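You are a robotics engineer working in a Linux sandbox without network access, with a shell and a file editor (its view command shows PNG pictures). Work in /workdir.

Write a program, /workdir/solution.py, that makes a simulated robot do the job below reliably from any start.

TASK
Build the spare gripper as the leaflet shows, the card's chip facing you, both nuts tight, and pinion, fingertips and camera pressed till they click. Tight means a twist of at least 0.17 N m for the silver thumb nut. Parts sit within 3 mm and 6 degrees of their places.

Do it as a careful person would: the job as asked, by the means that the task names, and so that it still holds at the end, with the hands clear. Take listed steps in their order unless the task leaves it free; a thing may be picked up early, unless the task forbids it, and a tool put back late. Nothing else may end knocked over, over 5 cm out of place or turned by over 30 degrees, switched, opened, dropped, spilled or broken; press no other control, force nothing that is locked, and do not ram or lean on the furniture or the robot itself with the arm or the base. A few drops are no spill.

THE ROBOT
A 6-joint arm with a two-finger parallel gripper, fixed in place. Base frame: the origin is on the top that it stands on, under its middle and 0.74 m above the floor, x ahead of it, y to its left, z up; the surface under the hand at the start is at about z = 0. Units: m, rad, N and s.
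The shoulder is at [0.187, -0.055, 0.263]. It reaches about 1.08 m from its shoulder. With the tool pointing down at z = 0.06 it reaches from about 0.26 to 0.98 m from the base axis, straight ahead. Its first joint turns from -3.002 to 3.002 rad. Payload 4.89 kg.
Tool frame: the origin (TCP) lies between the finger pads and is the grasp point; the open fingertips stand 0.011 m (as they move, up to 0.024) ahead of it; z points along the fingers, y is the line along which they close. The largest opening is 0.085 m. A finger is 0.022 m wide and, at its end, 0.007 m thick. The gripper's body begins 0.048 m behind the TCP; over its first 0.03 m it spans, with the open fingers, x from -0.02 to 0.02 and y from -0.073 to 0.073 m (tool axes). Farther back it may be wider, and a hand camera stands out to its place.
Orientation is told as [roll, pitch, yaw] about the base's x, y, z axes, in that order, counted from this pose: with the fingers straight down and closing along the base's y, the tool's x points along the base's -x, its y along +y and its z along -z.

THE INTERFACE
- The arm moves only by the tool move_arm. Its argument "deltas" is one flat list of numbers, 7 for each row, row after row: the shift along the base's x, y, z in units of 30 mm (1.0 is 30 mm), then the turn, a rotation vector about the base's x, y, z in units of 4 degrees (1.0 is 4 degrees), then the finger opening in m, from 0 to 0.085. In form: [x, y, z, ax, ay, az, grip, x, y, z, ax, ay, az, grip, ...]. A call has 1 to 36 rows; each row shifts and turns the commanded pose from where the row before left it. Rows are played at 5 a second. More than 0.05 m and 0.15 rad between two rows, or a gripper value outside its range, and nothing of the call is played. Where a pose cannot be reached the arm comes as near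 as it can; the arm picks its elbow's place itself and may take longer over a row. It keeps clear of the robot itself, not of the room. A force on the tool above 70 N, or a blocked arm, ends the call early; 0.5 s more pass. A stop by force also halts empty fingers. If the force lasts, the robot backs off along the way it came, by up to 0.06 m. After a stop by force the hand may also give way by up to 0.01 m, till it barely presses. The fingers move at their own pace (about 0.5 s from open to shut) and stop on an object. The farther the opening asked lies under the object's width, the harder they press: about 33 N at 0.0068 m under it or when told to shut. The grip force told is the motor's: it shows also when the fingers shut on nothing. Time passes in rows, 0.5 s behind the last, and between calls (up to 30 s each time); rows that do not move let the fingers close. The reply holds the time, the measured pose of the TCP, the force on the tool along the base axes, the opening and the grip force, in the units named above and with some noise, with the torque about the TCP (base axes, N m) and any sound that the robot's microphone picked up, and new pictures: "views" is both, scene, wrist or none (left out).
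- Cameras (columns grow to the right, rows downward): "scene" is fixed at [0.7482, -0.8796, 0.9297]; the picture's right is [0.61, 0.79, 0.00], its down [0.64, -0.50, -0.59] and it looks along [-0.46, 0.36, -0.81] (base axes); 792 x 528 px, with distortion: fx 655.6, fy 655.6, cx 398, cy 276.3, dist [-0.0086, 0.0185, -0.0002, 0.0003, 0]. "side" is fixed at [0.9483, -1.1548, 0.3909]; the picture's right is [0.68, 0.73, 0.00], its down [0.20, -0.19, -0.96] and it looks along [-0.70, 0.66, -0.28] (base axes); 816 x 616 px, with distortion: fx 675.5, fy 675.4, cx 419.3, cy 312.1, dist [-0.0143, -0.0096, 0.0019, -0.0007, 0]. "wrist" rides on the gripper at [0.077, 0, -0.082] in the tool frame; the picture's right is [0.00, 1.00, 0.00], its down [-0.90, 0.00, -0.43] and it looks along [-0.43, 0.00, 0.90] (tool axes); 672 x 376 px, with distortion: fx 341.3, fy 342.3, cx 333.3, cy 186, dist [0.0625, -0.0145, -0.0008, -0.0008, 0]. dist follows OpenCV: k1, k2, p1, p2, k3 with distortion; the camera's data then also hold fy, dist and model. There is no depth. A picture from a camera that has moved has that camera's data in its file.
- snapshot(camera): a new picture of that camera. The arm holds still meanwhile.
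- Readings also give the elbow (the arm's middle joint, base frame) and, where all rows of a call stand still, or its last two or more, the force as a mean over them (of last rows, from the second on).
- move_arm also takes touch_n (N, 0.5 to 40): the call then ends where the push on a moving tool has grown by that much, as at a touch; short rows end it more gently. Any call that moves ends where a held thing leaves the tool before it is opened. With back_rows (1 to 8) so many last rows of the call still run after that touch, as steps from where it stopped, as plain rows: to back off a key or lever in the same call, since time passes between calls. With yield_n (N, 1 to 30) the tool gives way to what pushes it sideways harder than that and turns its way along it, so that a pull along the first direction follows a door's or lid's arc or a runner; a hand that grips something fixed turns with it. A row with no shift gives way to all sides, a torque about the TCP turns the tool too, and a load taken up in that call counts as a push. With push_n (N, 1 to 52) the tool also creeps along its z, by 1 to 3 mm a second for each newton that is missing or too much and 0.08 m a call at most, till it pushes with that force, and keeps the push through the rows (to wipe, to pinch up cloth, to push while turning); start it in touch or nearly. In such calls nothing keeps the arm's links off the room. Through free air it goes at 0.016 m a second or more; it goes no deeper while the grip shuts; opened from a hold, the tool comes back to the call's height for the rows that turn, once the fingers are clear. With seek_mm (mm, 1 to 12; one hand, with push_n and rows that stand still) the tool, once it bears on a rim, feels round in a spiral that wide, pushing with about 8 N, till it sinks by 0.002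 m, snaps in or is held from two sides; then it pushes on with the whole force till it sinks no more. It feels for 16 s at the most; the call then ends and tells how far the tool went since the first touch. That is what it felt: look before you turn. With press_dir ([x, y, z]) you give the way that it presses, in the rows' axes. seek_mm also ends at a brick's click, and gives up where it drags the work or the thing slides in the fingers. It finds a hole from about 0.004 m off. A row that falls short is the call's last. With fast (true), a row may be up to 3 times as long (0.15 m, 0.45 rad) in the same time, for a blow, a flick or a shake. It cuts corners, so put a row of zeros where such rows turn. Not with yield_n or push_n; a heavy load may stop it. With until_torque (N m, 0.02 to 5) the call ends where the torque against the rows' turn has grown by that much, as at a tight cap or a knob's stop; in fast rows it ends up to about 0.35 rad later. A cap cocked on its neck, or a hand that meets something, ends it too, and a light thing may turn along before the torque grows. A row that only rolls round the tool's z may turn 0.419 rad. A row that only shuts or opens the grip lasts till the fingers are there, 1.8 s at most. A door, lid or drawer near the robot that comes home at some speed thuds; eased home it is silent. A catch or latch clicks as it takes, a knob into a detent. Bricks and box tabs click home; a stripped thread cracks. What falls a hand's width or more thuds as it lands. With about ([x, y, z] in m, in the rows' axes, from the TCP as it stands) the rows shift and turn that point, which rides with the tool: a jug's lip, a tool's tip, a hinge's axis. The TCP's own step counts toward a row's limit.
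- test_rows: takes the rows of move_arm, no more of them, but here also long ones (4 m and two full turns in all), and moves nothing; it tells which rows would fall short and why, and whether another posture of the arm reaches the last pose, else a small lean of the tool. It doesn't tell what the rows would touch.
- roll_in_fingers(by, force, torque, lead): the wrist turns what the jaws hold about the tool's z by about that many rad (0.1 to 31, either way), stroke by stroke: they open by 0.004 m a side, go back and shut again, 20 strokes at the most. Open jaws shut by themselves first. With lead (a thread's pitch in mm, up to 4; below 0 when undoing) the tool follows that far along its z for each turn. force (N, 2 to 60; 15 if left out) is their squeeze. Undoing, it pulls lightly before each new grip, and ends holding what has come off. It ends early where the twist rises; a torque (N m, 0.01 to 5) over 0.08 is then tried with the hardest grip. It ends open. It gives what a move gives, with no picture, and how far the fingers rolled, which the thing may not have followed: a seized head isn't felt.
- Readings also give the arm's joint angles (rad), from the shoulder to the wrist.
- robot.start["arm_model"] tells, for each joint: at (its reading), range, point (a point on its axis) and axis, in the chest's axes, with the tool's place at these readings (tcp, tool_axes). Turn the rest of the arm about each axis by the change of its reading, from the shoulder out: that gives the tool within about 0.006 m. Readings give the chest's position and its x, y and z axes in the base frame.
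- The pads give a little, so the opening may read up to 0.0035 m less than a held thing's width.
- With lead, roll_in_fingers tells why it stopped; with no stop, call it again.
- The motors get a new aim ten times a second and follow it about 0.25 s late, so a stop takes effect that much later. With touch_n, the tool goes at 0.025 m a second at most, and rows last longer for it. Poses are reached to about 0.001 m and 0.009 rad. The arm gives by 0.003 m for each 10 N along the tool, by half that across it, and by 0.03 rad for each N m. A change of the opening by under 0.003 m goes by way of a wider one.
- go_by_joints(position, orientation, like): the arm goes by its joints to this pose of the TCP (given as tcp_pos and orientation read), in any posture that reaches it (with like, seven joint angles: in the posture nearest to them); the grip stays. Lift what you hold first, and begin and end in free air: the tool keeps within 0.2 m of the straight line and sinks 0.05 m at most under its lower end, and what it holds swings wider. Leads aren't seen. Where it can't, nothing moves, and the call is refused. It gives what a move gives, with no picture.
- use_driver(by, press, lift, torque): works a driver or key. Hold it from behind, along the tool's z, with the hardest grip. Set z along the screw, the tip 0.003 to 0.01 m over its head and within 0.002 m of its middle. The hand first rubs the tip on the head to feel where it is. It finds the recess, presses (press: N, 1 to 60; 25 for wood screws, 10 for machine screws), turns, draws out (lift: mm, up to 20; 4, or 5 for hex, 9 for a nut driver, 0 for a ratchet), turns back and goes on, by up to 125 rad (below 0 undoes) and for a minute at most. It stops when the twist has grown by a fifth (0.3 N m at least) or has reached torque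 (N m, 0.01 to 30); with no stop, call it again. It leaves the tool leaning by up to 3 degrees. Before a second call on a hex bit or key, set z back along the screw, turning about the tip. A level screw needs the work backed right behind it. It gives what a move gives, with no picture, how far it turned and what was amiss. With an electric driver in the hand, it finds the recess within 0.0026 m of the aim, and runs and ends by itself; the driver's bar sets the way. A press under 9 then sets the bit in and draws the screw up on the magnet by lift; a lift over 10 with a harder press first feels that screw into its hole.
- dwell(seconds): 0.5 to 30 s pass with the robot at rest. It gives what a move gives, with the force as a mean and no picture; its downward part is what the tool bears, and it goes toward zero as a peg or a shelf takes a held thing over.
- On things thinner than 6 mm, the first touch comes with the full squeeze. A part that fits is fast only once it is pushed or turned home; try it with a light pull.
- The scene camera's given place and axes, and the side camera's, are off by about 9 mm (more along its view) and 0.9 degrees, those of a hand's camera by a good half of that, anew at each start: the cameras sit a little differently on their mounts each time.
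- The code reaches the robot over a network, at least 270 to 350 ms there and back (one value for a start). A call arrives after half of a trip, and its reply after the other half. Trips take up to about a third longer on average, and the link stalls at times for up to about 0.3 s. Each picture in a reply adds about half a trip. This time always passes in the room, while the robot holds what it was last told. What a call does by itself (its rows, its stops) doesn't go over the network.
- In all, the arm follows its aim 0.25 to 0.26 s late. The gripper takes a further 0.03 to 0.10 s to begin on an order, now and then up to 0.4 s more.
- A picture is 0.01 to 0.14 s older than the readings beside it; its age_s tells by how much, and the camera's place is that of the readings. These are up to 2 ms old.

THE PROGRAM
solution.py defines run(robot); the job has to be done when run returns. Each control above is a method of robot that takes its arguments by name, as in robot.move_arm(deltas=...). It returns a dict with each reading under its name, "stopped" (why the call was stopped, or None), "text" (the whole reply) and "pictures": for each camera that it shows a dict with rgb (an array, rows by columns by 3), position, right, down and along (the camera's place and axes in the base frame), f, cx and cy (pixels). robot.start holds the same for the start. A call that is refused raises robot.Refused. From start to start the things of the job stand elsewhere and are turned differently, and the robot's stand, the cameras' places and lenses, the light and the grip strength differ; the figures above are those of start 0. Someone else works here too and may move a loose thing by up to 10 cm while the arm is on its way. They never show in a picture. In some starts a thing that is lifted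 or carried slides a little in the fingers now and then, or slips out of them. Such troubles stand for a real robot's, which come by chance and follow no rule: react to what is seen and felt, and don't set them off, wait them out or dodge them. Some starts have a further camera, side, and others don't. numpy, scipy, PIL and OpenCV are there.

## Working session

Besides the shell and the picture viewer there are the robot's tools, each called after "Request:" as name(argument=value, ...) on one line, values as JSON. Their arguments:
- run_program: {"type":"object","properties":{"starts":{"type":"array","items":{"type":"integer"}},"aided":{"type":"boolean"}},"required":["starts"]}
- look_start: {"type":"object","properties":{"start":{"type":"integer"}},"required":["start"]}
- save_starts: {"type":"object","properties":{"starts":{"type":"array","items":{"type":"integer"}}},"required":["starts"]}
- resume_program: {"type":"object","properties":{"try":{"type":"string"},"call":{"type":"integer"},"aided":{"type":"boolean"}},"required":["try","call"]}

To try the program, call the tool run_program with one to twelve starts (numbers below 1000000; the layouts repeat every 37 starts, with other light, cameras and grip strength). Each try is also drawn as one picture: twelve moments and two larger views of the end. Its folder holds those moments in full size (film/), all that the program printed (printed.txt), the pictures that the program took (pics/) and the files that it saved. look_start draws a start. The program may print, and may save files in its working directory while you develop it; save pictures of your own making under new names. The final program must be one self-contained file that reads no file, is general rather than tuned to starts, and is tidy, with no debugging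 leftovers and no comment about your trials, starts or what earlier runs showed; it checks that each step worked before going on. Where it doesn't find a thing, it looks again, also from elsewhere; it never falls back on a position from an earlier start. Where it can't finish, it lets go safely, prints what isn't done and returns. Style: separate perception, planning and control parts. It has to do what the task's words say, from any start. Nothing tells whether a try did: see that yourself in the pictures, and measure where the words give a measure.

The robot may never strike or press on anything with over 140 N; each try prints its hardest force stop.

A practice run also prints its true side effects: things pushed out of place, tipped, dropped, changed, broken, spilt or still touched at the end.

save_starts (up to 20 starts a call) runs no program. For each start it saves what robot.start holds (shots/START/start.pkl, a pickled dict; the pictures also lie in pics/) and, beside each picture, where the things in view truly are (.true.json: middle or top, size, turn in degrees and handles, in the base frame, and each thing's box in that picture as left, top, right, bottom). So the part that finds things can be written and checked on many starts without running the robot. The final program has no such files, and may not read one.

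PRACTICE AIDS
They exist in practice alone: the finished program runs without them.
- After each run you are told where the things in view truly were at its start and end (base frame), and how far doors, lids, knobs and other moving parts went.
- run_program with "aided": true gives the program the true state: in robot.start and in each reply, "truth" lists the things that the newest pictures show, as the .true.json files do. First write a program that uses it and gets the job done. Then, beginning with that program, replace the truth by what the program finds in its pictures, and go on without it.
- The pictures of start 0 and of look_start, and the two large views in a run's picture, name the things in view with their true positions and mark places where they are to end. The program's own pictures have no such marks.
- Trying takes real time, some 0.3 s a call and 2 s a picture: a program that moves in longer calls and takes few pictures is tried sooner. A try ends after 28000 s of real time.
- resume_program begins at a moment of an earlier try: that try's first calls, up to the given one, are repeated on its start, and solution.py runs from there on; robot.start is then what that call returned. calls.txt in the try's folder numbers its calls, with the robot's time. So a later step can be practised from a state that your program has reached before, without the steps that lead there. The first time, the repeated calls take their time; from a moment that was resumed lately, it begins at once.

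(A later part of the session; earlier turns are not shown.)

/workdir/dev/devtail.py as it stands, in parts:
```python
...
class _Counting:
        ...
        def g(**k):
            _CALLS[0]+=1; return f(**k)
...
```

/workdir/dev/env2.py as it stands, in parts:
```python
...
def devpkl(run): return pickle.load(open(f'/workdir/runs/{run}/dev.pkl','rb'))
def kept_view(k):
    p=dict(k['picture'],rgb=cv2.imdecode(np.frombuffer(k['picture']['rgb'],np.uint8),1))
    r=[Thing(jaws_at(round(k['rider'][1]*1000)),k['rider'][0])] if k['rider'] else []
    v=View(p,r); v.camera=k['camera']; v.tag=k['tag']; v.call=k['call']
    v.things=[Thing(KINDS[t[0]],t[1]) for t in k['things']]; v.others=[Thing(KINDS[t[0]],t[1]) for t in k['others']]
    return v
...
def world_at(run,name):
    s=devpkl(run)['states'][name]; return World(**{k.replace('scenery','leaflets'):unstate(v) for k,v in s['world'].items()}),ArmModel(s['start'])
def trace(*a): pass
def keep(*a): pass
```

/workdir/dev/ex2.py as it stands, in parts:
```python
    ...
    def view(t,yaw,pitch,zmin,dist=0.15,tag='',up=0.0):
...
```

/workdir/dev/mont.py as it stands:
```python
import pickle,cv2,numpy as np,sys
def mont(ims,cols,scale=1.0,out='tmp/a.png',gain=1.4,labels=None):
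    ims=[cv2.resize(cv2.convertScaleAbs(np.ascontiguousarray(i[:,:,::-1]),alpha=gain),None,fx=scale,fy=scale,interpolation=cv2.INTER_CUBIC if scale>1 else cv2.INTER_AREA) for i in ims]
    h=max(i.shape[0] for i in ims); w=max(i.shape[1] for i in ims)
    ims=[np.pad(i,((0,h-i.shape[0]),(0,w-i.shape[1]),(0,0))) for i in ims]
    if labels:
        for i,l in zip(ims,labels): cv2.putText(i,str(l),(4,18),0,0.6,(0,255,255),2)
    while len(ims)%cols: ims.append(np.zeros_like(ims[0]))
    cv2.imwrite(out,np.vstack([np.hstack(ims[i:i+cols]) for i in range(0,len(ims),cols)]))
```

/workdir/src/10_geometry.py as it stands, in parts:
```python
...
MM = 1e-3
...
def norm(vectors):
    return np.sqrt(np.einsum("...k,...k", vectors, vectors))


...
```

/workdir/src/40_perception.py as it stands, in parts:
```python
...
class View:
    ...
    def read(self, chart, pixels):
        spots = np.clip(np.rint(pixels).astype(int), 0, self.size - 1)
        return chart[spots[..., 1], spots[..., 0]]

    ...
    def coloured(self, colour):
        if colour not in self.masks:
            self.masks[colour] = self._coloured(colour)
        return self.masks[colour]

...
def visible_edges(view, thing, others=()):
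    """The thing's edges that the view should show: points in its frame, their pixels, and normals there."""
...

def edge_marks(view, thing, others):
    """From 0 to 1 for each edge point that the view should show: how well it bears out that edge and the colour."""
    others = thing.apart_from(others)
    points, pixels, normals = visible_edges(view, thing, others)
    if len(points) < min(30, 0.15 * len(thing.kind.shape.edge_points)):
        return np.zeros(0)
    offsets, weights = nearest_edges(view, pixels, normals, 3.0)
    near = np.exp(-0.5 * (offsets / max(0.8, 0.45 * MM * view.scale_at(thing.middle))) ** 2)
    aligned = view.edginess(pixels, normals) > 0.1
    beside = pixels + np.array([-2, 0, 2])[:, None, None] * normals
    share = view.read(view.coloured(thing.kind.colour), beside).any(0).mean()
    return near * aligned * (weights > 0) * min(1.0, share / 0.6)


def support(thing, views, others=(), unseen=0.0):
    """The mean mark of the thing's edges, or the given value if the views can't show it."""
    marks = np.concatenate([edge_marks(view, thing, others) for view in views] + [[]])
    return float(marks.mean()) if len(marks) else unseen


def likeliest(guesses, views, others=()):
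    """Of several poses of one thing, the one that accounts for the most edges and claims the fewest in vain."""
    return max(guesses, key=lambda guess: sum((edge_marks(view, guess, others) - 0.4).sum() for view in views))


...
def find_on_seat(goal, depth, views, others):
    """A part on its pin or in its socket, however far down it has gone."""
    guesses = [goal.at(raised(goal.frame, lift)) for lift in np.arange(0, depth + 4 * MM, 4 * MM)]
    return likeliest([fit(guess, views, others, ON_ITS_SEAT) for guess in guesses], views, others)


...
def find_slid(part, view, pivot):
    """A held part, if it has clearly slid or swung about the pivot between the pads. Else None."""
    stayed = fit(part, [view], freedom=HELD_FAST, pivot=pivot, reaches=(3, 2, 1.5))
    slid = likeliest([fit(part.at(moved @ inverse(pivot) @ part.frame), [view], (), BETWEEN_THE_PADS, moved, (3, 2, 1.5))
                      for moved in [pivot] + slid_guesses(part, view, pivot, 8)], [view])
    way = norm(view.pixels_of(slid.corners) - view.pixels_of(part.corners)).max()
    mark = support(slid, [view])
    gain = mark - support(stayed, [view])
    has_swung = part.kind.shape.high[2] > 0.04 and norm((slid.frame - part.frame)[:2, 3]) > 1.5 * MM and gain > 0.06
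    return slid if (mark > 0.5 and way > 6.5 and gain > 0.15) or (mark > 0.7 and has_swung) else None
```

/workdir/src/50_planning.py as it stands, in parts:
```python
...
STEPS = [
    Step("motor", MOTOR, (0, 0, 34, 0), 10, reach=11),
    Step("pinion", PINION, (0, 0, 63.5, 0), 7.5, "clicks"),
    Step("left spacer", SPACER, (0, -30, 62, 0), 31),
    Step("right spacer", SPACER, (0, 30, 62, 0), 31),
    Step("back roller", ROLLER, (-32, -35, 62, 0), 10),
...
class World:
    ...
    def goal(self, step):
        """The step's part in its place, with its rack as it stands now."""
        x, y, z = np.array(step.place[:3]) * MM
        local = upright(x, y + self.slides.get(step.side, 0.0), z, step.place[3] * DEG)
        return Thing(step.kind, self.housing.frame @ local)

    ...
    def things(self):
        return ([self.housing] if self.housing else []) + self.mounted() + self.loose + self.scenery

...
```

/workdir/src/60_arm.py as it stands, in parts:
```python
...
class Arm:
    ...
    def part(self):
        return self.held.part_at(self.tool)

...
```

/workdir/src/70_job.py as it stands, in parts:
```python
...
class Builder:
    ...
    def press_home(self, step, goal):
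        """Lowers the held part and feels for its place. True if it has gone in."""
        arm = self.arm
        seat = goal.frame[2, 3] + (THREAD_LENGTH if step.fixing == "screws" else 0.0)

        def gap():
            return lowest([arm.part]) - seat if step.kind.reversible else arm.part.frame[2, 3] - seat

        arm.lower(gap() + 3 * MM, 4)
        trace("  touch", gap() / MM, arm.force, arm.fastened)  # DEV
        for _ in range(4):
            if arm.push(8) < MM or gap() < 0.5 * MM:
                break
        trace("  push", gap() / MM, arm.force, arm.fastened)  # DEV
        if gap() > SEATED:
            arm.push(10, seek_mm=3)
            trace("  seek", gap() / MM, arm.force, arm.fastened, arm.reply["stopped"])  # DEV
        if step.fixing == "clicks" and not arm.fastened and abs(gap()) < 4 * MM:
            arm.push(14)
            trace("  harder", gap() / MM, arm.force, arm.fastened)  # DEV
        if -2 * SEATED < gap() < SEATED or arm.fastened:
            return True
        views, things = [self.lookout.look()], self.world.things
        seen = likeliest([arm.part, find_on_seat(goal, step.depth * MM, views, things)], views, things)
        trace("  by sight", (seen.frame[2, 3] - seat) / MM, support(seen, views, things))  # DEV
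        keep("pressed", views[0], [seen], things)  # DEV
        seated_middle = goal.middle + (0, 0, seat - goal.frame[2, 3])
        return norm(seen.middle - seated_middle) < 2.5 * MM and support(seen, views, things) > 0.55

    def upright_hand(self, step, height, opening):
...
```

Request:
run_program(starts=[15,17,18,22,24,16], aided=true)

```text
start 15: the program ran to its end; ended at 347 s after 105 calls; force stops 0; side effects: none; picture: runs/024_start15/film.png
truly, at the start (base frame, m): gear motor middle [0.384, -0.619, 0.019], turned 89.0 degrees; teal cover plate middle [0.319, -0.69, 0.004], turned 97.0 degrees; blue spacer middle [0.33, -0.859, 0.006], turned 52.0 degrees; steel roller middle [0.293, -0.867, 0.005], turned 53.0 degrees; red end stop middle [0.441, -0.185, 0.007], turned 71.0 degrees; toothed rack middle [0.237, -0.73, 0.016], turned 85.0 degrees; orange finger middle [0.265, -0.373, 0.037], turned 125.0 degrees; blue spacer middle [0.29, -0.779, 0.006], turned 113.0 degrees; steel roller middle [0.252, -0.865, 0.005], turned 83.0 degrees; red end stop middle [0.325, -0.09, 0.007], turned 108.0 degrees; toothed rack middle [0.167, -0.678, 0.016], turned 99.0 degrees; orange finger middle [0.259, -0.294, 0.037], turned 78.0 degrees; green circuit card middle [0.196, -0.268, 0.031], turned 109.0 degrees; camera bracket middle [0.171, -0.197, 0.045], turned 109.0 degrees; brass pinion middle [0.449, -0.635, 0.005], turned 79.0 degrees; rubber fingertip middle [0.45, -0.397, 0.012], turned 75.0 degrees
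truly, at the end (base frame, m): gear motor middle [0.384, -0.619, 0.019], turned 89.0 degrees; teal cover plate middle [0.319, -0.69, 0.004], turned 97.0 degrees; blue spacer middle [0.33, -0.859, 0.006], turned 52.0 degrees; steel roller middle [0.293, -0.867, 0.005], turned 53.0 degrees; red end stop middle [0.441, -0.185, 0.007], turned 71.0 degrees; toothed rack middle [0.237, -0.73, 0.016], turned 85.0 degrees; orange finger middle [0.265, -0.373, 0.037], turned 125.0 degrees; blue spacer middle [0.29, -0.779, 0.006], turned 113.0 degrees; steel roller middle [0.252, -0.865, 0.005], turned 83.0 degrees; red end stop middle [0.325, -0.09, 0.007], turned 108.0 degrees; toothed rack middle [0.167, -0.678, 0.016], turned 99.0 degrees; orange finger middle [0.259, -0.294, 0.037], turned 78.0 degrees; green circuit card middle [0.217, -0.49, 0.057], turned 90.0 degrees; camera bracket middle [0.326, -0.49, 0.07], turned 90.0 degrees; brass pinion middle [0.449, -0.635, 0.005], turned 79.0 degrees; rubber fingertip middle [0.45, -0.397, 0.012], turned 75.0 degrees
['bracket', 'card']

start 17: the program ran to its end; ended at 283 s after 82 calls; force stops 0; side effects: none; picture: runs/024_start17/film.png
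truly, at the start (base frame, m): gear motor middle [0.367, -0.591, 0.018], turned 107.0 degrees; teal cover plate middle [0.348, -0.686, 0.004], turned 116.0 degrees; blue spacer middle [0.469, -0.794, 0.006], turned 102.0 degrees; steel roller middle [0.273, -0.813, 0.004], turned 121.0 degrees; red end stop middle [0.387, -0.265, 0.007], turned 115.0 degrees; toothed rack middle [0.243, -0.695, 0.015], turned 79.0 degrees; orange finger middle [0.234, -0.372, 0.036], turned 94.0 degrees; blue spacer middle [0.299, -0.869, 0.006], turned 85.0 degrees; steel roller middle [0.305, -0.922, 0.004], turned 65.0 degrees; red end stop middle [0.445, -0.219, 0.007], turned 127.0 degrees; toothed rack middle [0.099, -0.738, 0.015], turned 80.0 degrees; orange finger middle [0.286, -0.241, 0.036], turned 98.0 degrees; green circuit card middle [0.169, -0.266, 0.031], turned 92.0 degrees; camera bracket middle [0.166, -0.191, 0.044], turned 92.0 degrees; brass pinion middle [0.315, -0.771, 0.004], turned 81.0 degrees; rubber fingertip middle [0.248, -0.311, 0.012], turned 65.0 degrees
truly, at the end (base frame, m): gear motor middle [0.367, -0.591, 0.018], turned 107.0 degrees; teal cover plate middle [0.348, -0.686, 0.004], turned 116.0 degrees; blue spacer middle [0.469, -0.794, 0.006], turned 102.0 degrees; steel roller middle [0.273, -0.813, 0.004], turned 121.0 degrees; red end stop middle [0.387, -0.265, 0.007], turned 115.0 degrees; toothed rack middle [0.243, -0.695, 0.015], turned 79.0 degrees; orange finger middle [0.234, -0.372, 0.036], turned 94.0 degrees; blue spacer middle [0.299, -0.869, 0.006], turned 85.0 degrees; steel roller middle [0.305, -0.922, 0.004], turned 65.0 degrees; red end stop middle [0.445, -0.219, 0.007], turned 127.0 degrees; toothed rack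 middle [0.099, -0.738, 0.015], turned 80.0 degrees; orange finger middle [0.286, -0.241, 0.036], turned 98.0 degrees; green circuit card middle [0.217, -0.49, 0.057], turned 90.0 degrees; camera bracket middle [0.326, -0.49, 0.07], turned 90.0 degrees; brass pinion middle [0.315, -0.771, 0.004], turned 81.0 degrees; rubber fingertip middle [0.248, -0.311, 0.012], turned 65.0 degrees
['bracket', 'card']

start 18: the program ran to its end; ended at 288 s after 76 calls; force stops 0; side effects: none; picture: runs/024_start18/film.png
truly, at the start (base frame, m): gear motor middle [0.459, -0.674, 0.019], turned 67.0 degrees; teal cover plate middle [0.337, -0.736, 0.004], turned 111.0 degrees; blue spacer middle [0.407, -0.686, 0.006], turned 116.0 degrees; steel roller middle [0.351, -0.848, 0.005], turned 85.0 degrees; red end stop middle [0.476, -0.286, 0.007], turned 122.0 degrees; toothed rack middle [0.244, -0.758, 0.016], turned 95.0 degrees; orange finger middle [0.275, -0.319, 0.037], turned 51.0 degrees; blue spacer middle [0.407, -0.817, 0.006], turned 54.0 degrees; steel roller middle [0.46, -0.887, 0.005], turned 122.0 degrees; red end stop middle [0.351, -0.161, 0.007], turned 119.0 degrees; toothed rack middle [0.158, -0.724, 0.016], turned 73.0 degrees; orange finger middle [0.274, -0.252, 0.037], turned 68.0 degrees; green circuit card middle [0.168, -0.279, 0.031], turned 94.0 degrees; camera bracket middle [0.165, -0.205, 0.045], turned 94.0 degrees; brass pinion middle [0.28, -0.614, 0.005], turned 63.0 degrees; rubber fingertip middle [0.414, -0.328, 0.012], turned 99.0 degrees
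truly, at the end (base frame, m): gear motor middle [0.459, -0.674, 0.019], turned 67.0 degrees; teal cover plate middle [0.337, -0.736, 0.004], turned 111.0 degrees; blue spacer middle [0.407, -0.686, 0.006], turned 116.0 degrees; steel roller middle [0.351, -0.848, 0.005], turned 85.0 degrees; red end stop middle [0.476, -0.286, 0.007], turned 122.0 degrees; toothed rack middle [0.244, -0.758, 0.016], turned 95.0 degrees; orange finger middle [0.275, -0.319, 0.037], turned 51.0 degrees; blue spacer middle [0.407, -0.817, 0.006], turned 54.0 degrees; steel roller middle [0.46, -0.887, 0.005], turned 122.0 degrees; red end stop middle [0.351, -0.161, 0.007], turned 119.0 degrees; toothed rack middle [0.158, -0.724, 0.016], turned 73.0 degrees; orange finger middle [0.274, -0.252, 0.037], turned 68.0 degrees; green circuit card middle [0.216, -0.49, 0.057], turned 90.0 degrees; camera bracket middle [0.326, -0.49, 0.07], turned 90.0 degrees; brass pinion middle [0.28, -0.614, 0.005], turned 63.0 degrees; rubber fingertip middle [0.414, -0.328, 0.012], turned 99.0 degrees
['bracket', 'card']

start 22: the program ran to its end; ended at 264 s after 72 calls; force stops 0; side effects: none; picture: runs/024_start22/film.png
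truly, at the start (base frame, m): gear motor middle [0.383, -0.52, 0.019], turned 109.0 degrees; teal cover plate middle [0.349, -0.679, 0.004], turned 83.0 degrees; blue spacer middle [0.325, -0.763, 0.006], turned 87.0 degrees; steel roller middle [0.449, -0.752, 0.005], turned 98.0 degrees; red end stop middle [0.397, -0.162, 0.007], turned 80.0 degrees; toothed rack middle [0.272, -0.753, 0.016], turned 84.0 degrees; orange finger middle [0.301, -0.315, 0.037], turned 87.0 degrees; blue spacer middle [0.429, -0.889, 0.006], turned 121.0 degrees; steel roller middle [0.378, -0.766, 0.005], turned 89.0 degrees; red end stop middle [0.359, -0.168, 0.007], turned 86.0 degrees; toothed rack middle [0.169, -0.788, 0.016], turned 92.0 degrees; orange finger middle [0.282, -0.24, 0.037], turned 68.0 degrees; green circuit card middle [0.188, -0.282, 0.031], turned 106.0 degrees; camera bracket middle [0.17, -0.209, 0.045], turned 106.0 degrees; brass pinion middle [0.426, -0.598, 0.005], turned 72.0 degrees; rubber fingertip middle [0.278, -0.359, 0.012], turned 92.0 degrees
truly, at the end (base frame, m): gear motor middle [0.383, -0.52, 0.019], turned 109.0 degrees; teal cover plate middle [0.349, -0.679, 0.004], turned 83.0 degrees; blue spacer middle [0.325, -0.763, 0.006], turned 87.0 degrees; steel roller middle [0.449, -0.752, 0.005], turned 98.0 degrees; red end stop middle [0.397, -0.162, 0.007], turned 80.0 degrees; toothed rack middle [0.272, -0.753, 0.016], turned 84.0 degrees; orange finger middle [0.301, -0.315, 0.037], turned 87.0 degrees; blue spacer middle [0.429, -0.889, 0.006], turned 121.0 degrees; steel roller middle [0.378, -0.766, 0.005], turned 89.0 degrees; red end stop middle [0.359, -0.168, 0.007], turned 86.0 degrees; toothed rack middle [0.169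, -0.788, 0.016], turned 92.0 degrees; orange finger middle [0.282, -0.24, 0.037], turned 68.0 degrees; green circuit card middle [0.217, -0.49, 0.057], turned 90.0 degrees; camera bracket middle [0.326, -0.49, 0.07], turned 90.0 degrees; brass pinion middle [0.426, -0.598, 0.005], turned 72.0 degrees; rubber fingertip middle [0.278, -0.359, 0.012], turned 92.0 degrees
['bracket', 'card']

start 24: the program ran to its end; ended at 288 s after 90 calls; force stops 0; side effects: none; picture: runs/024_start24/film.png
truly, at the start (base frame, m): gear motor middle [0.339, -0.604, 0.019], turned 76.0 degrees; teal cover plate middle [0.347, -0.702, 0.004], turned 65.0 degrees; blue spacer middle [0.45, -0.699, 0.006], turned 54.0 degrees; steel roller middle [0.279, -0.795, 0.005], turned 109.0 degrees; red end stop middle [0.458, -0.203, 0.007], turned 58.0 degrees; toothed rack middle [0.255, -0.688, 0.016], turned 85.0 degrees; orange finger middle [0.395, -0.375, 0.037], turned 126.0 degrees; blue spacer middle [0.317, -0.811, 0.006], turned 117.0 degrees; steel roller middle [0.468, -0.799, 0.005], turned 73.0 degrees; red end stop middle [0.369, -0.203, 0.007], turned 82.0 degrees; toothed rack middle [0.17, -0.781, 0.016], turned 112.0 degrees; orange finger middle [0.201, -0.359, 0.037], turned 108.0 degrees; green circuit card middle [0.142, -0.322, 0.031], turned 94.0 degrees; camera bracket middle [0.135, -0.247, 0.045], turned 94.0 degrees; brass pinion middle [0.42, -0.606, 0.005], turned 81.0 degrees; rubber fingertip middle [0.252, -0.37, 0.012], turned 74.0 degrees
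truly, at the end (base frame, m): gear motor middle [0.339, -0.604, 0.019], turned 76.0 degrees; teal cover plate middle [0.347, -0.702, 0.004], turned 65.0 degrees; blue spacer middle [0.45, -0.699, 0.006], turned 54.0 degrees; steel roller middle [0.279, -0.795, 0.005], turned 109.0 degrees; red end stop middle [0.458, -0.203, 0.007], turned 58.0 degrees; toothed rack middle [0.255, -0.688, 0.016], turned 85.0 degrees; orange finger middle [0.395, -0.375, 0.037], turned 126.0 degrees; blue spacer middle [0.317, -0.811, 0.006], turned 117.0 degrees; steel roller middle [0.468, -0.799, 0.005], turned 73.0 degrees; red end stop middle [0.369, -0.203, 0.007], turned 82.0 degrees; toothed rack middle [0.17, -0.781, 0.016], turned 112.0 degrees; orange finger middle [0.201, -0.359, 0.037], turned 108.0 degrees; green circuit card middle [0.217, -0.49, 0.057], turned 90.0 degrees; camera bracket middle [0.326, -0.49, 0.07], turned 90.0 degrees; brass pinion middle [0.42, -0.606, 0.005], turned 81.0 degrees; rubber fingertip middle [0.252, -0.37, 0.012], turned 74.0 degrees
['bracket', 'card']

start 16: the program ran to its end; ended at 273 s after 80 calls; force stops 0; side effects: none; picture: runs/024_start16/film.png
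truly, at the start (base frame, m): gear motor middle [0.426, -0.536, 0.019], turned 65.0 degrees; teal cover plate middle [0.344, -0.687, 0.004], turned 108.0 degrees; blue spacer middle [0.425, -0.683, 0.006], turned 94.0 degrees; steel roller middle [0.369, -0.822, 0.005], turned 73.0 degrees; red end stop middle [0.328, -0.106, 0.007], turned 55.0 degrees; toothed rack middle [0.243, -0.794, 0.016], turned 98.0 degrees; orange finger middle [0.251, -0.296, 0.037], turned 119.0 degrees; blue spacer middle [0.353, -0.883, 0.006], turned 107.0 degrees; steel roller middle [0.474, -0.799, 0.005], turned 98.0 degrees; red end stop middle [0.442, -0.084, 0.007], turned 109.0 degrees; toothed rack middle [0.182, -0.791, 0.016], turned 91.0 degrees; orange finger middle [0.297, -0.256, 0.037], turned 90.0 degrees; green circuit card middle [0.18, -0.253, 0.031], turned 87.0 degrees; camera bracket middle [0.183, -0.178, 0.045], turned 87.0 degrees; brass pinion middle [0.417, -0.608, 0.005], turned 83.0 degrees; rubber fingertip middle [0.472, -0.417, 0.012], turned 109.0 degrees
truly, at the end (base frame, m): gear motor middle [0.426, -0.536, 0.019], turned 65.0 degrees; teal cover plate middle [0.344, -0.687, 0.004], turned 108.0 degrees; blue spacer middle [0.425, -0.683, 0.006], turned 94.0 degrees; steel roller middle [0.369, -0.822, 0.005], turned 73.0 degrees; red end stop middle [0.328, -0.106, 0.007], turned 55.0 degrees; toothed rack middle [0.243, -0.794, 0.016], turned 98.0 degrees; orange finger middle [0.251, -0.296, 0.037], turned 119.0 degrees; blue spacer middle [0.353, -0.883, 0.006], turned 107.0 degrees; steel roller middle [0.474, -0.799, 0.005], turned 98.0 degrees; red end stop middle [0.442, -0.084, 0.007], turned 109.0 degrees; toothed rack middle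 [0.182, -0.791, 0.016], turned 91.0 degrees; orange finger middle [0.297, -0.256, 0.037], turned 90.0 degrees; green circuit card middle [0.217, -0.49, 0.057], turned 90.0 degrees; camera bracket middle [0.326, -0.49, 0.07], turned 90.0 degrees; brass pinion middle [0.417, -0.608, 0.005], turned 83.0 degrees; rubber fingertip middle [0.472, -0.417, 0.012], turned 109.0 degrees
['bracket', 'card']
```

```bash
cd /workdir && for s in 15 24 17; do echo == $s; cut -c1-220 runs/024_start$s/trace.txt | grep -v "^.*survey\|housing" ; done
```

```text
== 15
  32 bracket pick [171.5 -196.6 44.3] w 27.50 yaw 18.59 lean 40.04 0.29 0.28
  33   sight [0.81 0.32 -0.00] 0.86
  34   sight [0.20 -0.03 0.00] 0.87
  36   sight [-0.53 -0.46 -0.04] 0.95
  37   closed 28.20 [0.06 -0.07 0.32]
  40   put goal [0.00 0.00 1.0] yaw 0.00 lean 38.69 0.48
  41   SLID [-1.0 -0.00 0.26] [5.2 -0.00 -0.00] 0.89
  42   put goal [0.00 0.00 1.0] yaw 0.00 lean 33.53 0.48
  50   touch 21.96 [0.40 0.50 0.60] False
  51   push 21.80 [-0.20 0.86 7.2] False
  52      > the tool went since the first touch: [-0.0035, 0.0002, -0.0177] stopped in row 5: it sank and bears again, or is held from two sides; the commanded pose is now the measured one
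  52   seek 4.00 [-0.61 0.56 5.4] False stopped in row 5: it sank and bears again, or is held from two sides; the commanded pose is now the measured one
  53   by sight 4.03 0.84
  56   put goal [0.00 0.00 1.0] yaw 0.00 lean 33.53 0.48
  62   touch 21.01 [-1.7 -0.30 0.60] False
  63   push 20.60 [-3.8 0.04 6.7] False
  64      > the tool went since the first touch: [-0.0026, 0.0006, -0.0158] stopped in row 5: it sank and bears again, or is held from two sides; the commanded pose is now the measured one
  64   seek 4.15 [-2.1 0.38 4.1] False stopped in row 5: it sank and bears again, or is held from two sides; the commanded pose is now the measured one
  65   by sight 4.14 0.86
  68   put goal [0.00 0.00 1.0] yaw 0.00 lean 33.53 0.48
  76   touch 3.76 [0.10 0.00 1.0] False
  77   push 3.73 [-0.87 2.2 6.9] False
  78      > the tool went since the first touch: [0.0006, -0.0006, -0.0004]
  78   seek 3.53 [-0.49 1.3 7.2] False None
  79   by sight -1.14 0.88
  84   placed [-0.48 0.07 1.6] 0.86 1 False
  85 card pick [195.2 -269.7 30.7] w 35.80 yaw -160.78 lean 1.88 0.96 0.46
  87   sight [0.07 1.8 0.14] 0.81
  88   sight [0.71 0.13 0.02] 0.89
  90   sight [0.25 0.23 -0.00] 0.79
  91   closed 35.90 [-0.03 -0.01 0.03]
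  94   put goal [-0.00 -0.00 1.0] yaw -180.00 lean 1.04 0.45
  99   touch 15.08 [0.70 0.10 1.2] False
 100   push 14.98 [0.25 0.84 7.4] False
 101      > the tool went since the first touch: [0.0006, 0.0007, -0.0147] stopped in row 5: it sank and bears again, or is held from two sides; the commanded pose is now the measured one
 101   seek 0.09 [0.79 1.2 4.6] False stopped in row 5: it sank and bears again, or is held from two sides; the commanded pose is now the measured one
 104   placed [-0.00 -0.06 -1.2] 0.84 1 False
 105 real time 442.84 cpu 88.17 rss 457
== 24
  32 bracket pick [135.4 -247.9 44.3] w 17.00 yaw -85.89 lean 10.50 1.10 0.50
  33   sight [0.53 0.17 -0.01] 0.78
  34   sight [-0.14 -0.25 -0.00] 0.77
  38   sight [-0.04 -0.38 0.00] 0.88
  39   closed 17.90 [0.02 -0.27 0.39]
  42   put goal [0.00 0.00 1.0] yaw -89.96 lean 9.90 0.50
  49   SLID [2.0 0.00 -0.66] [0.00 0.09 0.00] 0.92
  51   put goal [0.00 0.00 1.0] yaw -89.96 lean 9.99 0.50
  59   touch 17.59 [-1.4 0.10 -1.1] False
  62   push 0.89 [-2.7 0.66 8.0] False
  67   placed [-0.12 0.18 0.03] 0.81 1 False
  68 card pick [142.1 -322.5 30.9] w 35.80 yaw -175.71 lean 1.31 0.96 0.46
  69   sight [-0.64 0.27 0.03] 0.71
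  70   sight [0.27 -0.19 0.03] 0.67
  73   sight [0.28 0.20 -0.03] 0.77
  74   closed 36.10 [0.06 0.28 0.01]
  77   put goal [-0.00 -0.00 1.0] yaw -179.96 lean 0.16 0.45
  83   touch 0.05 [1.4 0.40 0.30] False
  84   push -0.05 [2.1 3.3 7.2] False
  89   placed [0.42 -0.06 0.58] 0.57 1 False
  90 real time 362.27 cpu 78.03 rss 456
== 17
  32 bracket pick [165.0 -191.3 44.3] w 27.50 yaw 1.89 lean 30.92 0.48 0.19
  33   sight [-0.54 -0.03 0.01] 0.83
  34   sight [-0.05 -0.19 0.00] 0.81
  40   sight [-0.16 -0.34 0.00] 0.83
  41   closed 28.10 [0.16 -0.11 0.43]
  43   SLID [0.79 0.00 -0.41] [-6.2 0.00 -0.00] 0.94
  44   put goal [0.00 0.00 1.0] yaw 0.01 lean 36.17 0.48
  52   touch 17.20 [0.50 0.10 0.60] False
  53   push 17.02 [1.2 1.3 6.6] False
  54      > the tool went since the first touch: [0.0021, -0.0002, -0.018] stopped in row 5: it sank and bears again, or is held from two sides; the commanded pose is now the measured one
  54   seek -1.38 [-0.02 0.48 6.6] False stopped in row 5: it sank and bears again, or is held from two sides; the commanded pose is now the measured one
  57   placed [0.89 -0.06 0.19] 0.84 1 False
  58 card pick [168.6 -266.5 30.9] w 35.80 yaw 1.79 lean 10.46 0.99 0.32
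  59   sight [0.15 0.36 -0.01] 0.67
  60   sight [0.30 -0.02 -0.34] 0.65
  62   sight [-0.33 -0.15 0.07] 0.71
  63   closed 35.90 [-0.08 -0.09 0.39]
  66   put goal [-0.00 -0.00 1.0] yaw 0.01 lean 9.86 0.34
  67   SLID [-2.6 -0.00 1.8] [-7.1 0.00 0.00] 0.79
  68   put goal [-0.00 -0.00 1.0] yaw 0.01 lean 2.72 0.45
  69   SLID [4.0 -0.00 -2.6] [6.6 -0.00 0.00] 0.88
  70   put goal [-0.00 -0.00 1.0] yaw 0.01 lean 9.30 0.24
  74   touch 14.82 [-0.10 -0.30 0.10] False
  77   push 0.64 [-1.6 1.9 8.4] False
  81   placed [-0.15 0.05 1.2] 0.71 1 False
  82 real time 386.87 cpu 86.89 rss 458
```

```bash
cd /workdir && export OMP_NUM_THREADS=1 OPENBLAS_NUM_THREADS=1 && cat dev/show.py && python3 dev/show.py 024_start15 36 84 3 25 4
```

```text
"""show.py RUN LO HI [scale] [crop] [cols]: kept views with the believed pose drawn"""
exec(open('/workdir/dev/env2.py').read())
a=sys.argv[1:]; scale=float(a[3]) if len(a)>3 else 3; crop=int(a[4]) if len(a)>4 else 30; cols=int(a[5]) if len(a)>5 else 6
ims=[];lab=[]
for v in kept(a[0],None,int(a[1]),int(a[2])):
    if crop:
        t=v.things[0]; uv=v.pixels_of(t.corners); lo=np.clip(uv.min(0)-crop,0,v.size-20); hi=np.clip(uv.max(0)+crop,20,v.size)
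        im=draw(v,v.things[:1],scale,gain=1.0,gamma=0.6,others=v.others)[int(lo[1]*scale):int(hi[1]*scale),int(lo[0]*scale):int(hi[0]*scale)]
    else: im=draw(v,v.things,scale,gain=1.0,gamma=0.7,others=v.others or None)
    ims.append(im); lab.append(f"{v.call} {v.tag[:5]} {support(v.things[0],[v],v.others):.2f}")
mont(ims,cols,1.0,out='/workdir/tmp/a.png',gain=1.1,labels=lab)
```

View /workdir/tmp/a.png

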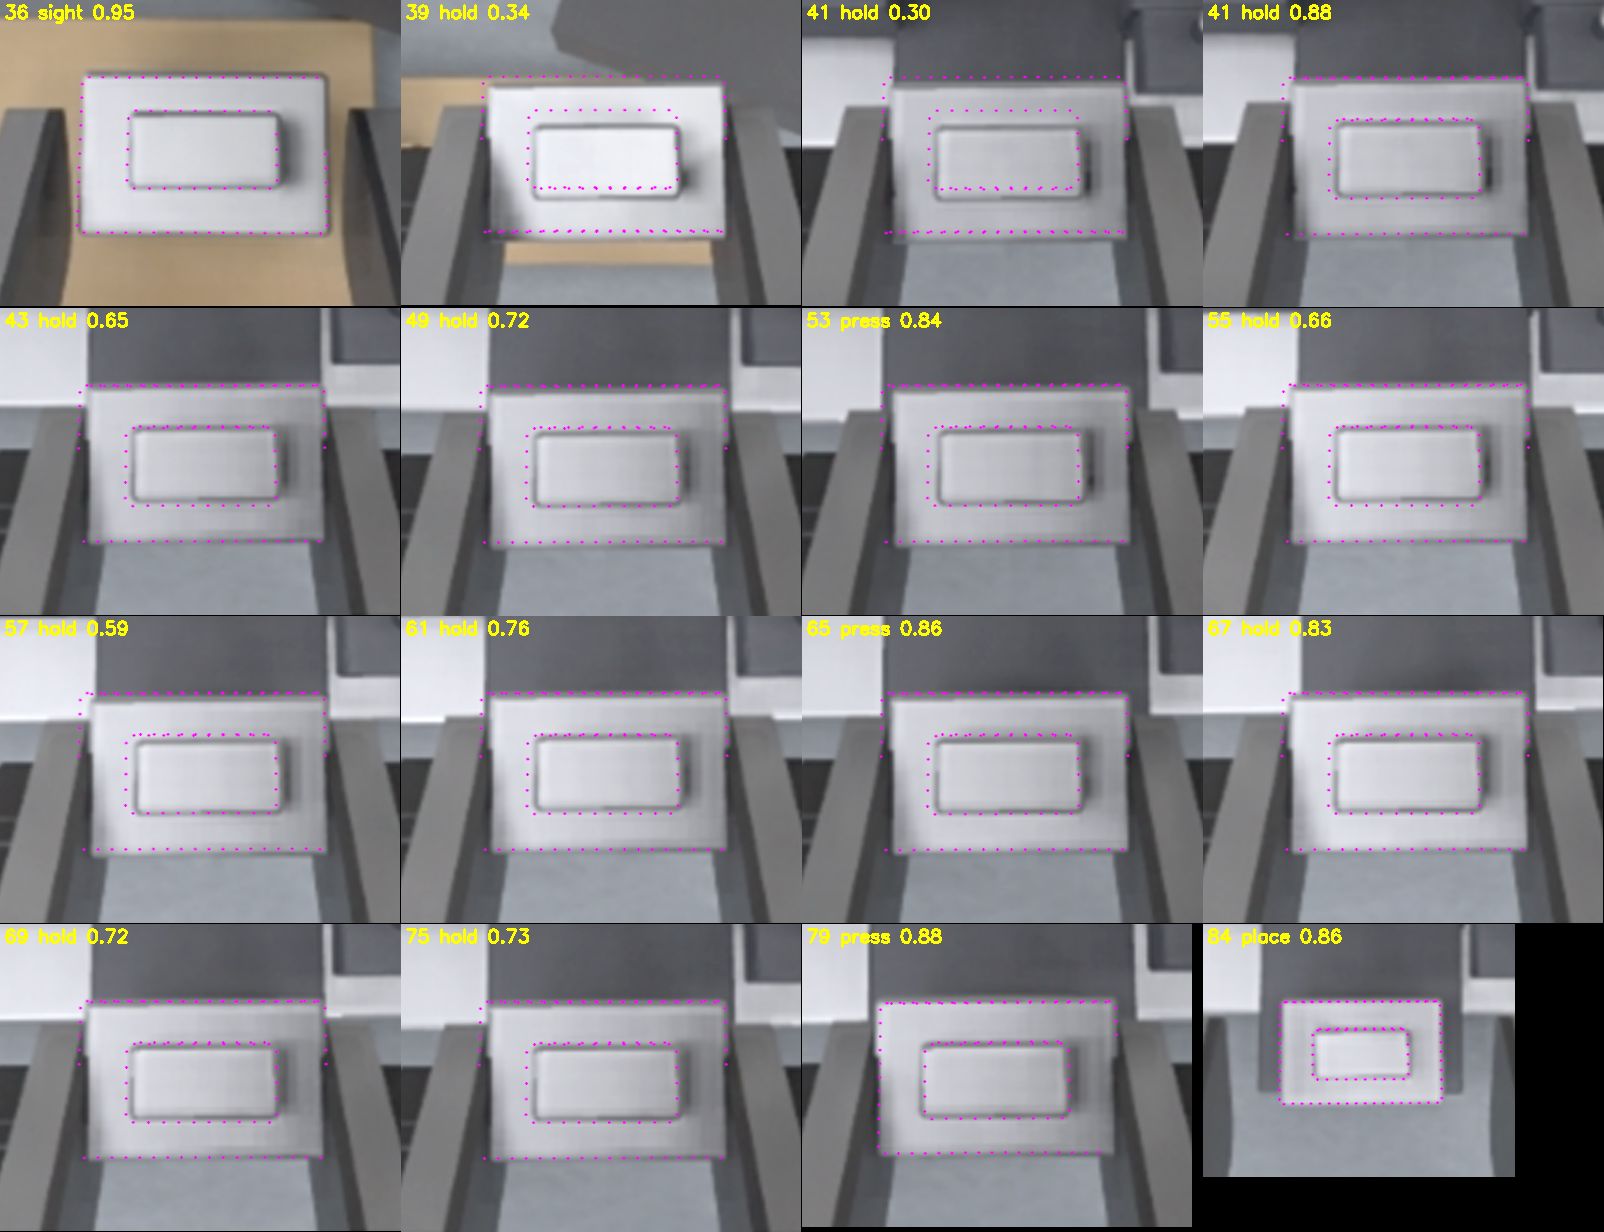

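```bash
cd /workdir && export OMP_NUM_THREADS=1 OPENBLAS_NUM_THREADS=1 && python3 dev/show.py 024_start17 40 82 3 20 5
```

```text
(no output)
```

View /workdir/tmp/a.png

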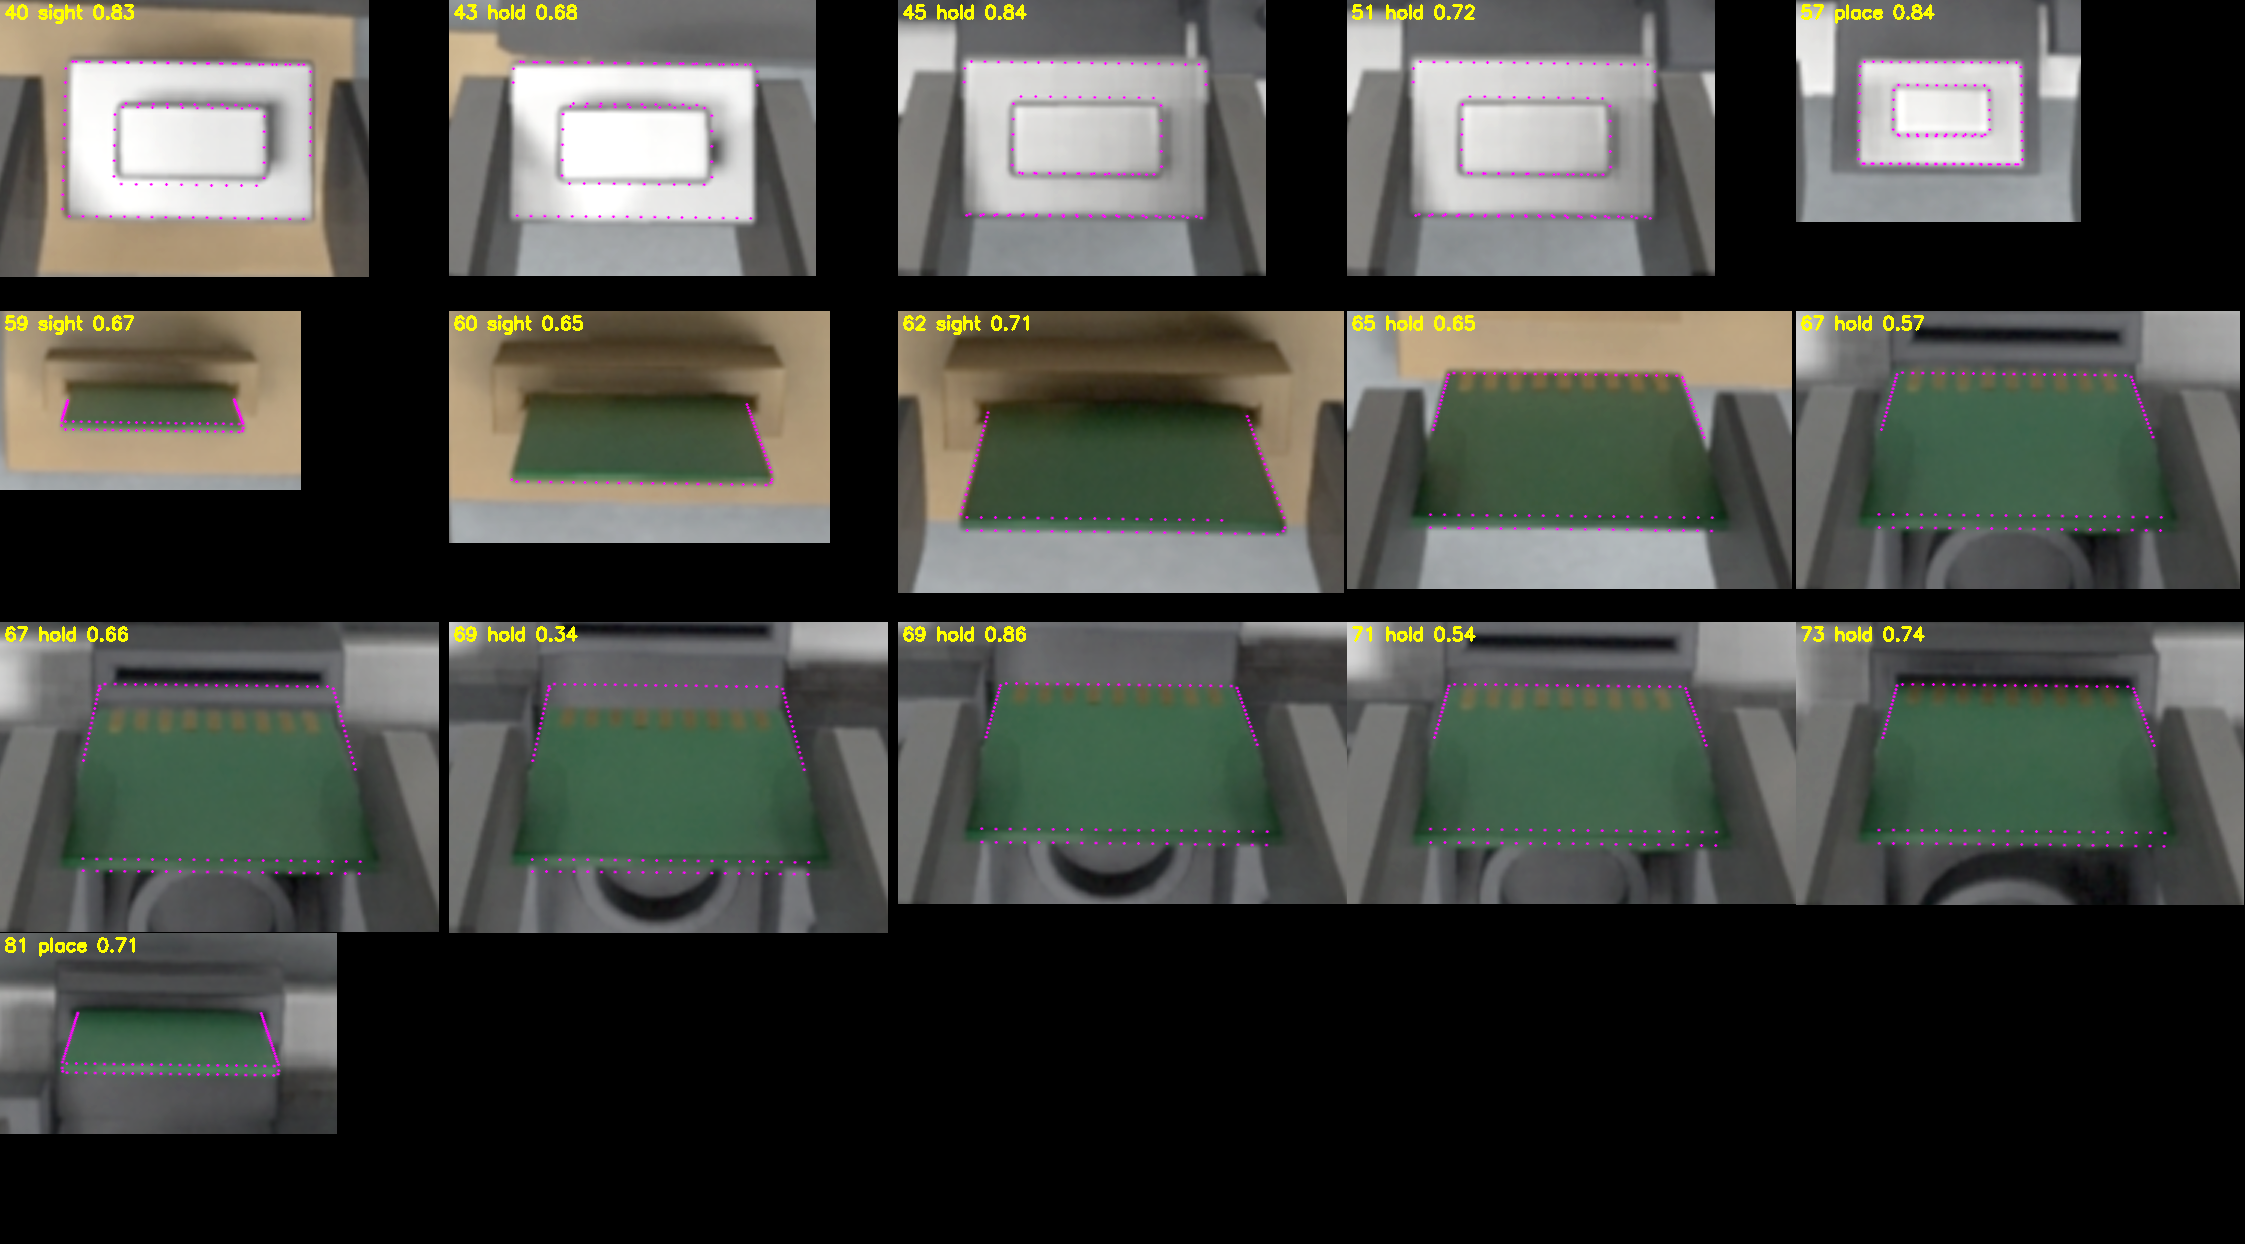

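```bash
cd /workdir && export OMP_NUM_THREADS=1 OPENBLAS_NUM_THREADS=1 && cat > dev/sub.py <<'E'
def sub(f,a,b):
    f='/workdir/src/'+[n for n in sorted(__import__('os').listdir('/workdir/src')) if n.startswith(f)][0] if f[0].isdigit() else f
    s=open(f).read(); assert s.count(a)==1,(f,s.count(a),a); open(f,'w').write(s.replace(a,b))
E
python3 - <<'E'
exec(open('dev/sub.py').read())
sub('40','''def edge_marks(view, thing, others):''','''def colour_share(view, kind, pixels, normals):
    """The share of these edge pixels beside which the view has the kind's colour."""
    beside = pixels + np.array([-2, 0, 2])[:, None, None] * normals
    return view.read(view.coloured(kind.colour), beside).any(0).sum() / max(1, len(pixels))


def edge_marks(view, thing, others):''')
sub('40','''    beside = pixels + np.array([-2, 0, 2])[:, None, None] * normals
    share = view.read(view.coloured(thing.kind.colour), beside).any(0).mean()
    return near * aligned * (weights > 0) * min(1.0, share / 0.6)''','''    return near * aligned * (weights > 0) * min(1.0, colour_share(view, thing.kind, pixels, normals) / 0.6)''')
sub('40','''    has_swung = part''','''    shares = [colour_share(view, part.kind, *visible_edges(view, thing)[1:]) for thing in (stayed, slid)]
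    if shares[1] < shares[0] - 0.12:
        return None
    has_swung = part''')
sub('70','''        seen = likeliest([arm.part, find_on_seat(goal, step.depth * MM, views, things)], views, things)
        trace("  by sight", (seen.frame[2, 3] - seat) / MM, support(seen, views, things))  # DEV
        keep("pressed", views[0], [seen], things)  # DEV
        seated_middle = goal.middle + (0, 0, seat - goal.frame[2, 3])
        return norm(seen.middle - seated_middle) < 2.5 * MM and support(seen, views, things) > 0.55
''','''        seen = find_on_seat(goal, step.depth * MM, views, things)
        trace("  by sight", (seen.frame[2, 3] - seat) / MM, support(seen, views, things), support(arm.part, views, things))  # DEV
        keep("pressed", views[0], [seen], things)  # DEV
        is_low = abs(seen.frame[2, 3] - seat) < max(2.5, 0.25 * step.depth) * MM
        return is_low and support(seen, views, things) > max(0.55, support(arm.part, views, things) - 0.1)
''')
E
cat > tmp/k8.py <<'E'
exec(open('dev/env2.py').read())
import os
for run in sorted(os.listdir('runs')):
    if not run.startswith(('021','024','020')) or not os.path.exists(f'runs/{run}/dev.pkl'): continue
    D=devpkl(run); S=sorted((s['call'],n) for n,s in D['states'].items())
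    for k in D['kept']:
        if k['tag']!='pressed': continue
        name=[n for c,n in S if c<=k['call']][-1]; step=next(s for s in STEPS if s.name==name); w,_=world_at(run,name)
        v=kept_view(k); g=w.goal(step); seen=find_on_seat(g,step.depth*MM,[v],v.others)
        print(run,k['call'],name,((seen.frame-g.frame)[:3,3]/MM),round(support(seen,[v],v.others),2),round(support(v.things[0],[v],v.others),2),(v.things[0].middle-g.middle)/MM)
E
timeout 500 python3 tmp/k8.py
```

```text
020_start3 481 left fingertip [ 0.9  0.4 13.3] 0.7 0.68 [ 0.   0.8 14.7]
020_start3 523 right fingertip [-0.1 -0.6  4.9] 0.31 0.3 [-0.1 -1.2  4.1]
020_start3 538 right fingertip [ 0.1 -0.7  7.3] 0.46 0.39 [-0.  -1.2  6.1]
020_start3 551 right fingertip [-0.1 -0.6 15.9] 0.39 0.35 [-0.  -1.7  2.7]
021_start14 50 motor [ 0.1  0.2 -0.4] 0.77 0.77 [-0.2  0.3 -0.4]
024_start15 53 motor [ 1.3  0.1 -4.1] 0.0 0.84 [53.5 -0.4 22.2]
024_start15 65 motor [ 1.4 -0.2 -4.5] 0.0 0.86 [53.6  0.  22.3]
024_start15 79 motor [ 1.1 -0.2 -6.9] 0.0 0.88 [56.4 -0.4 17. ]
```

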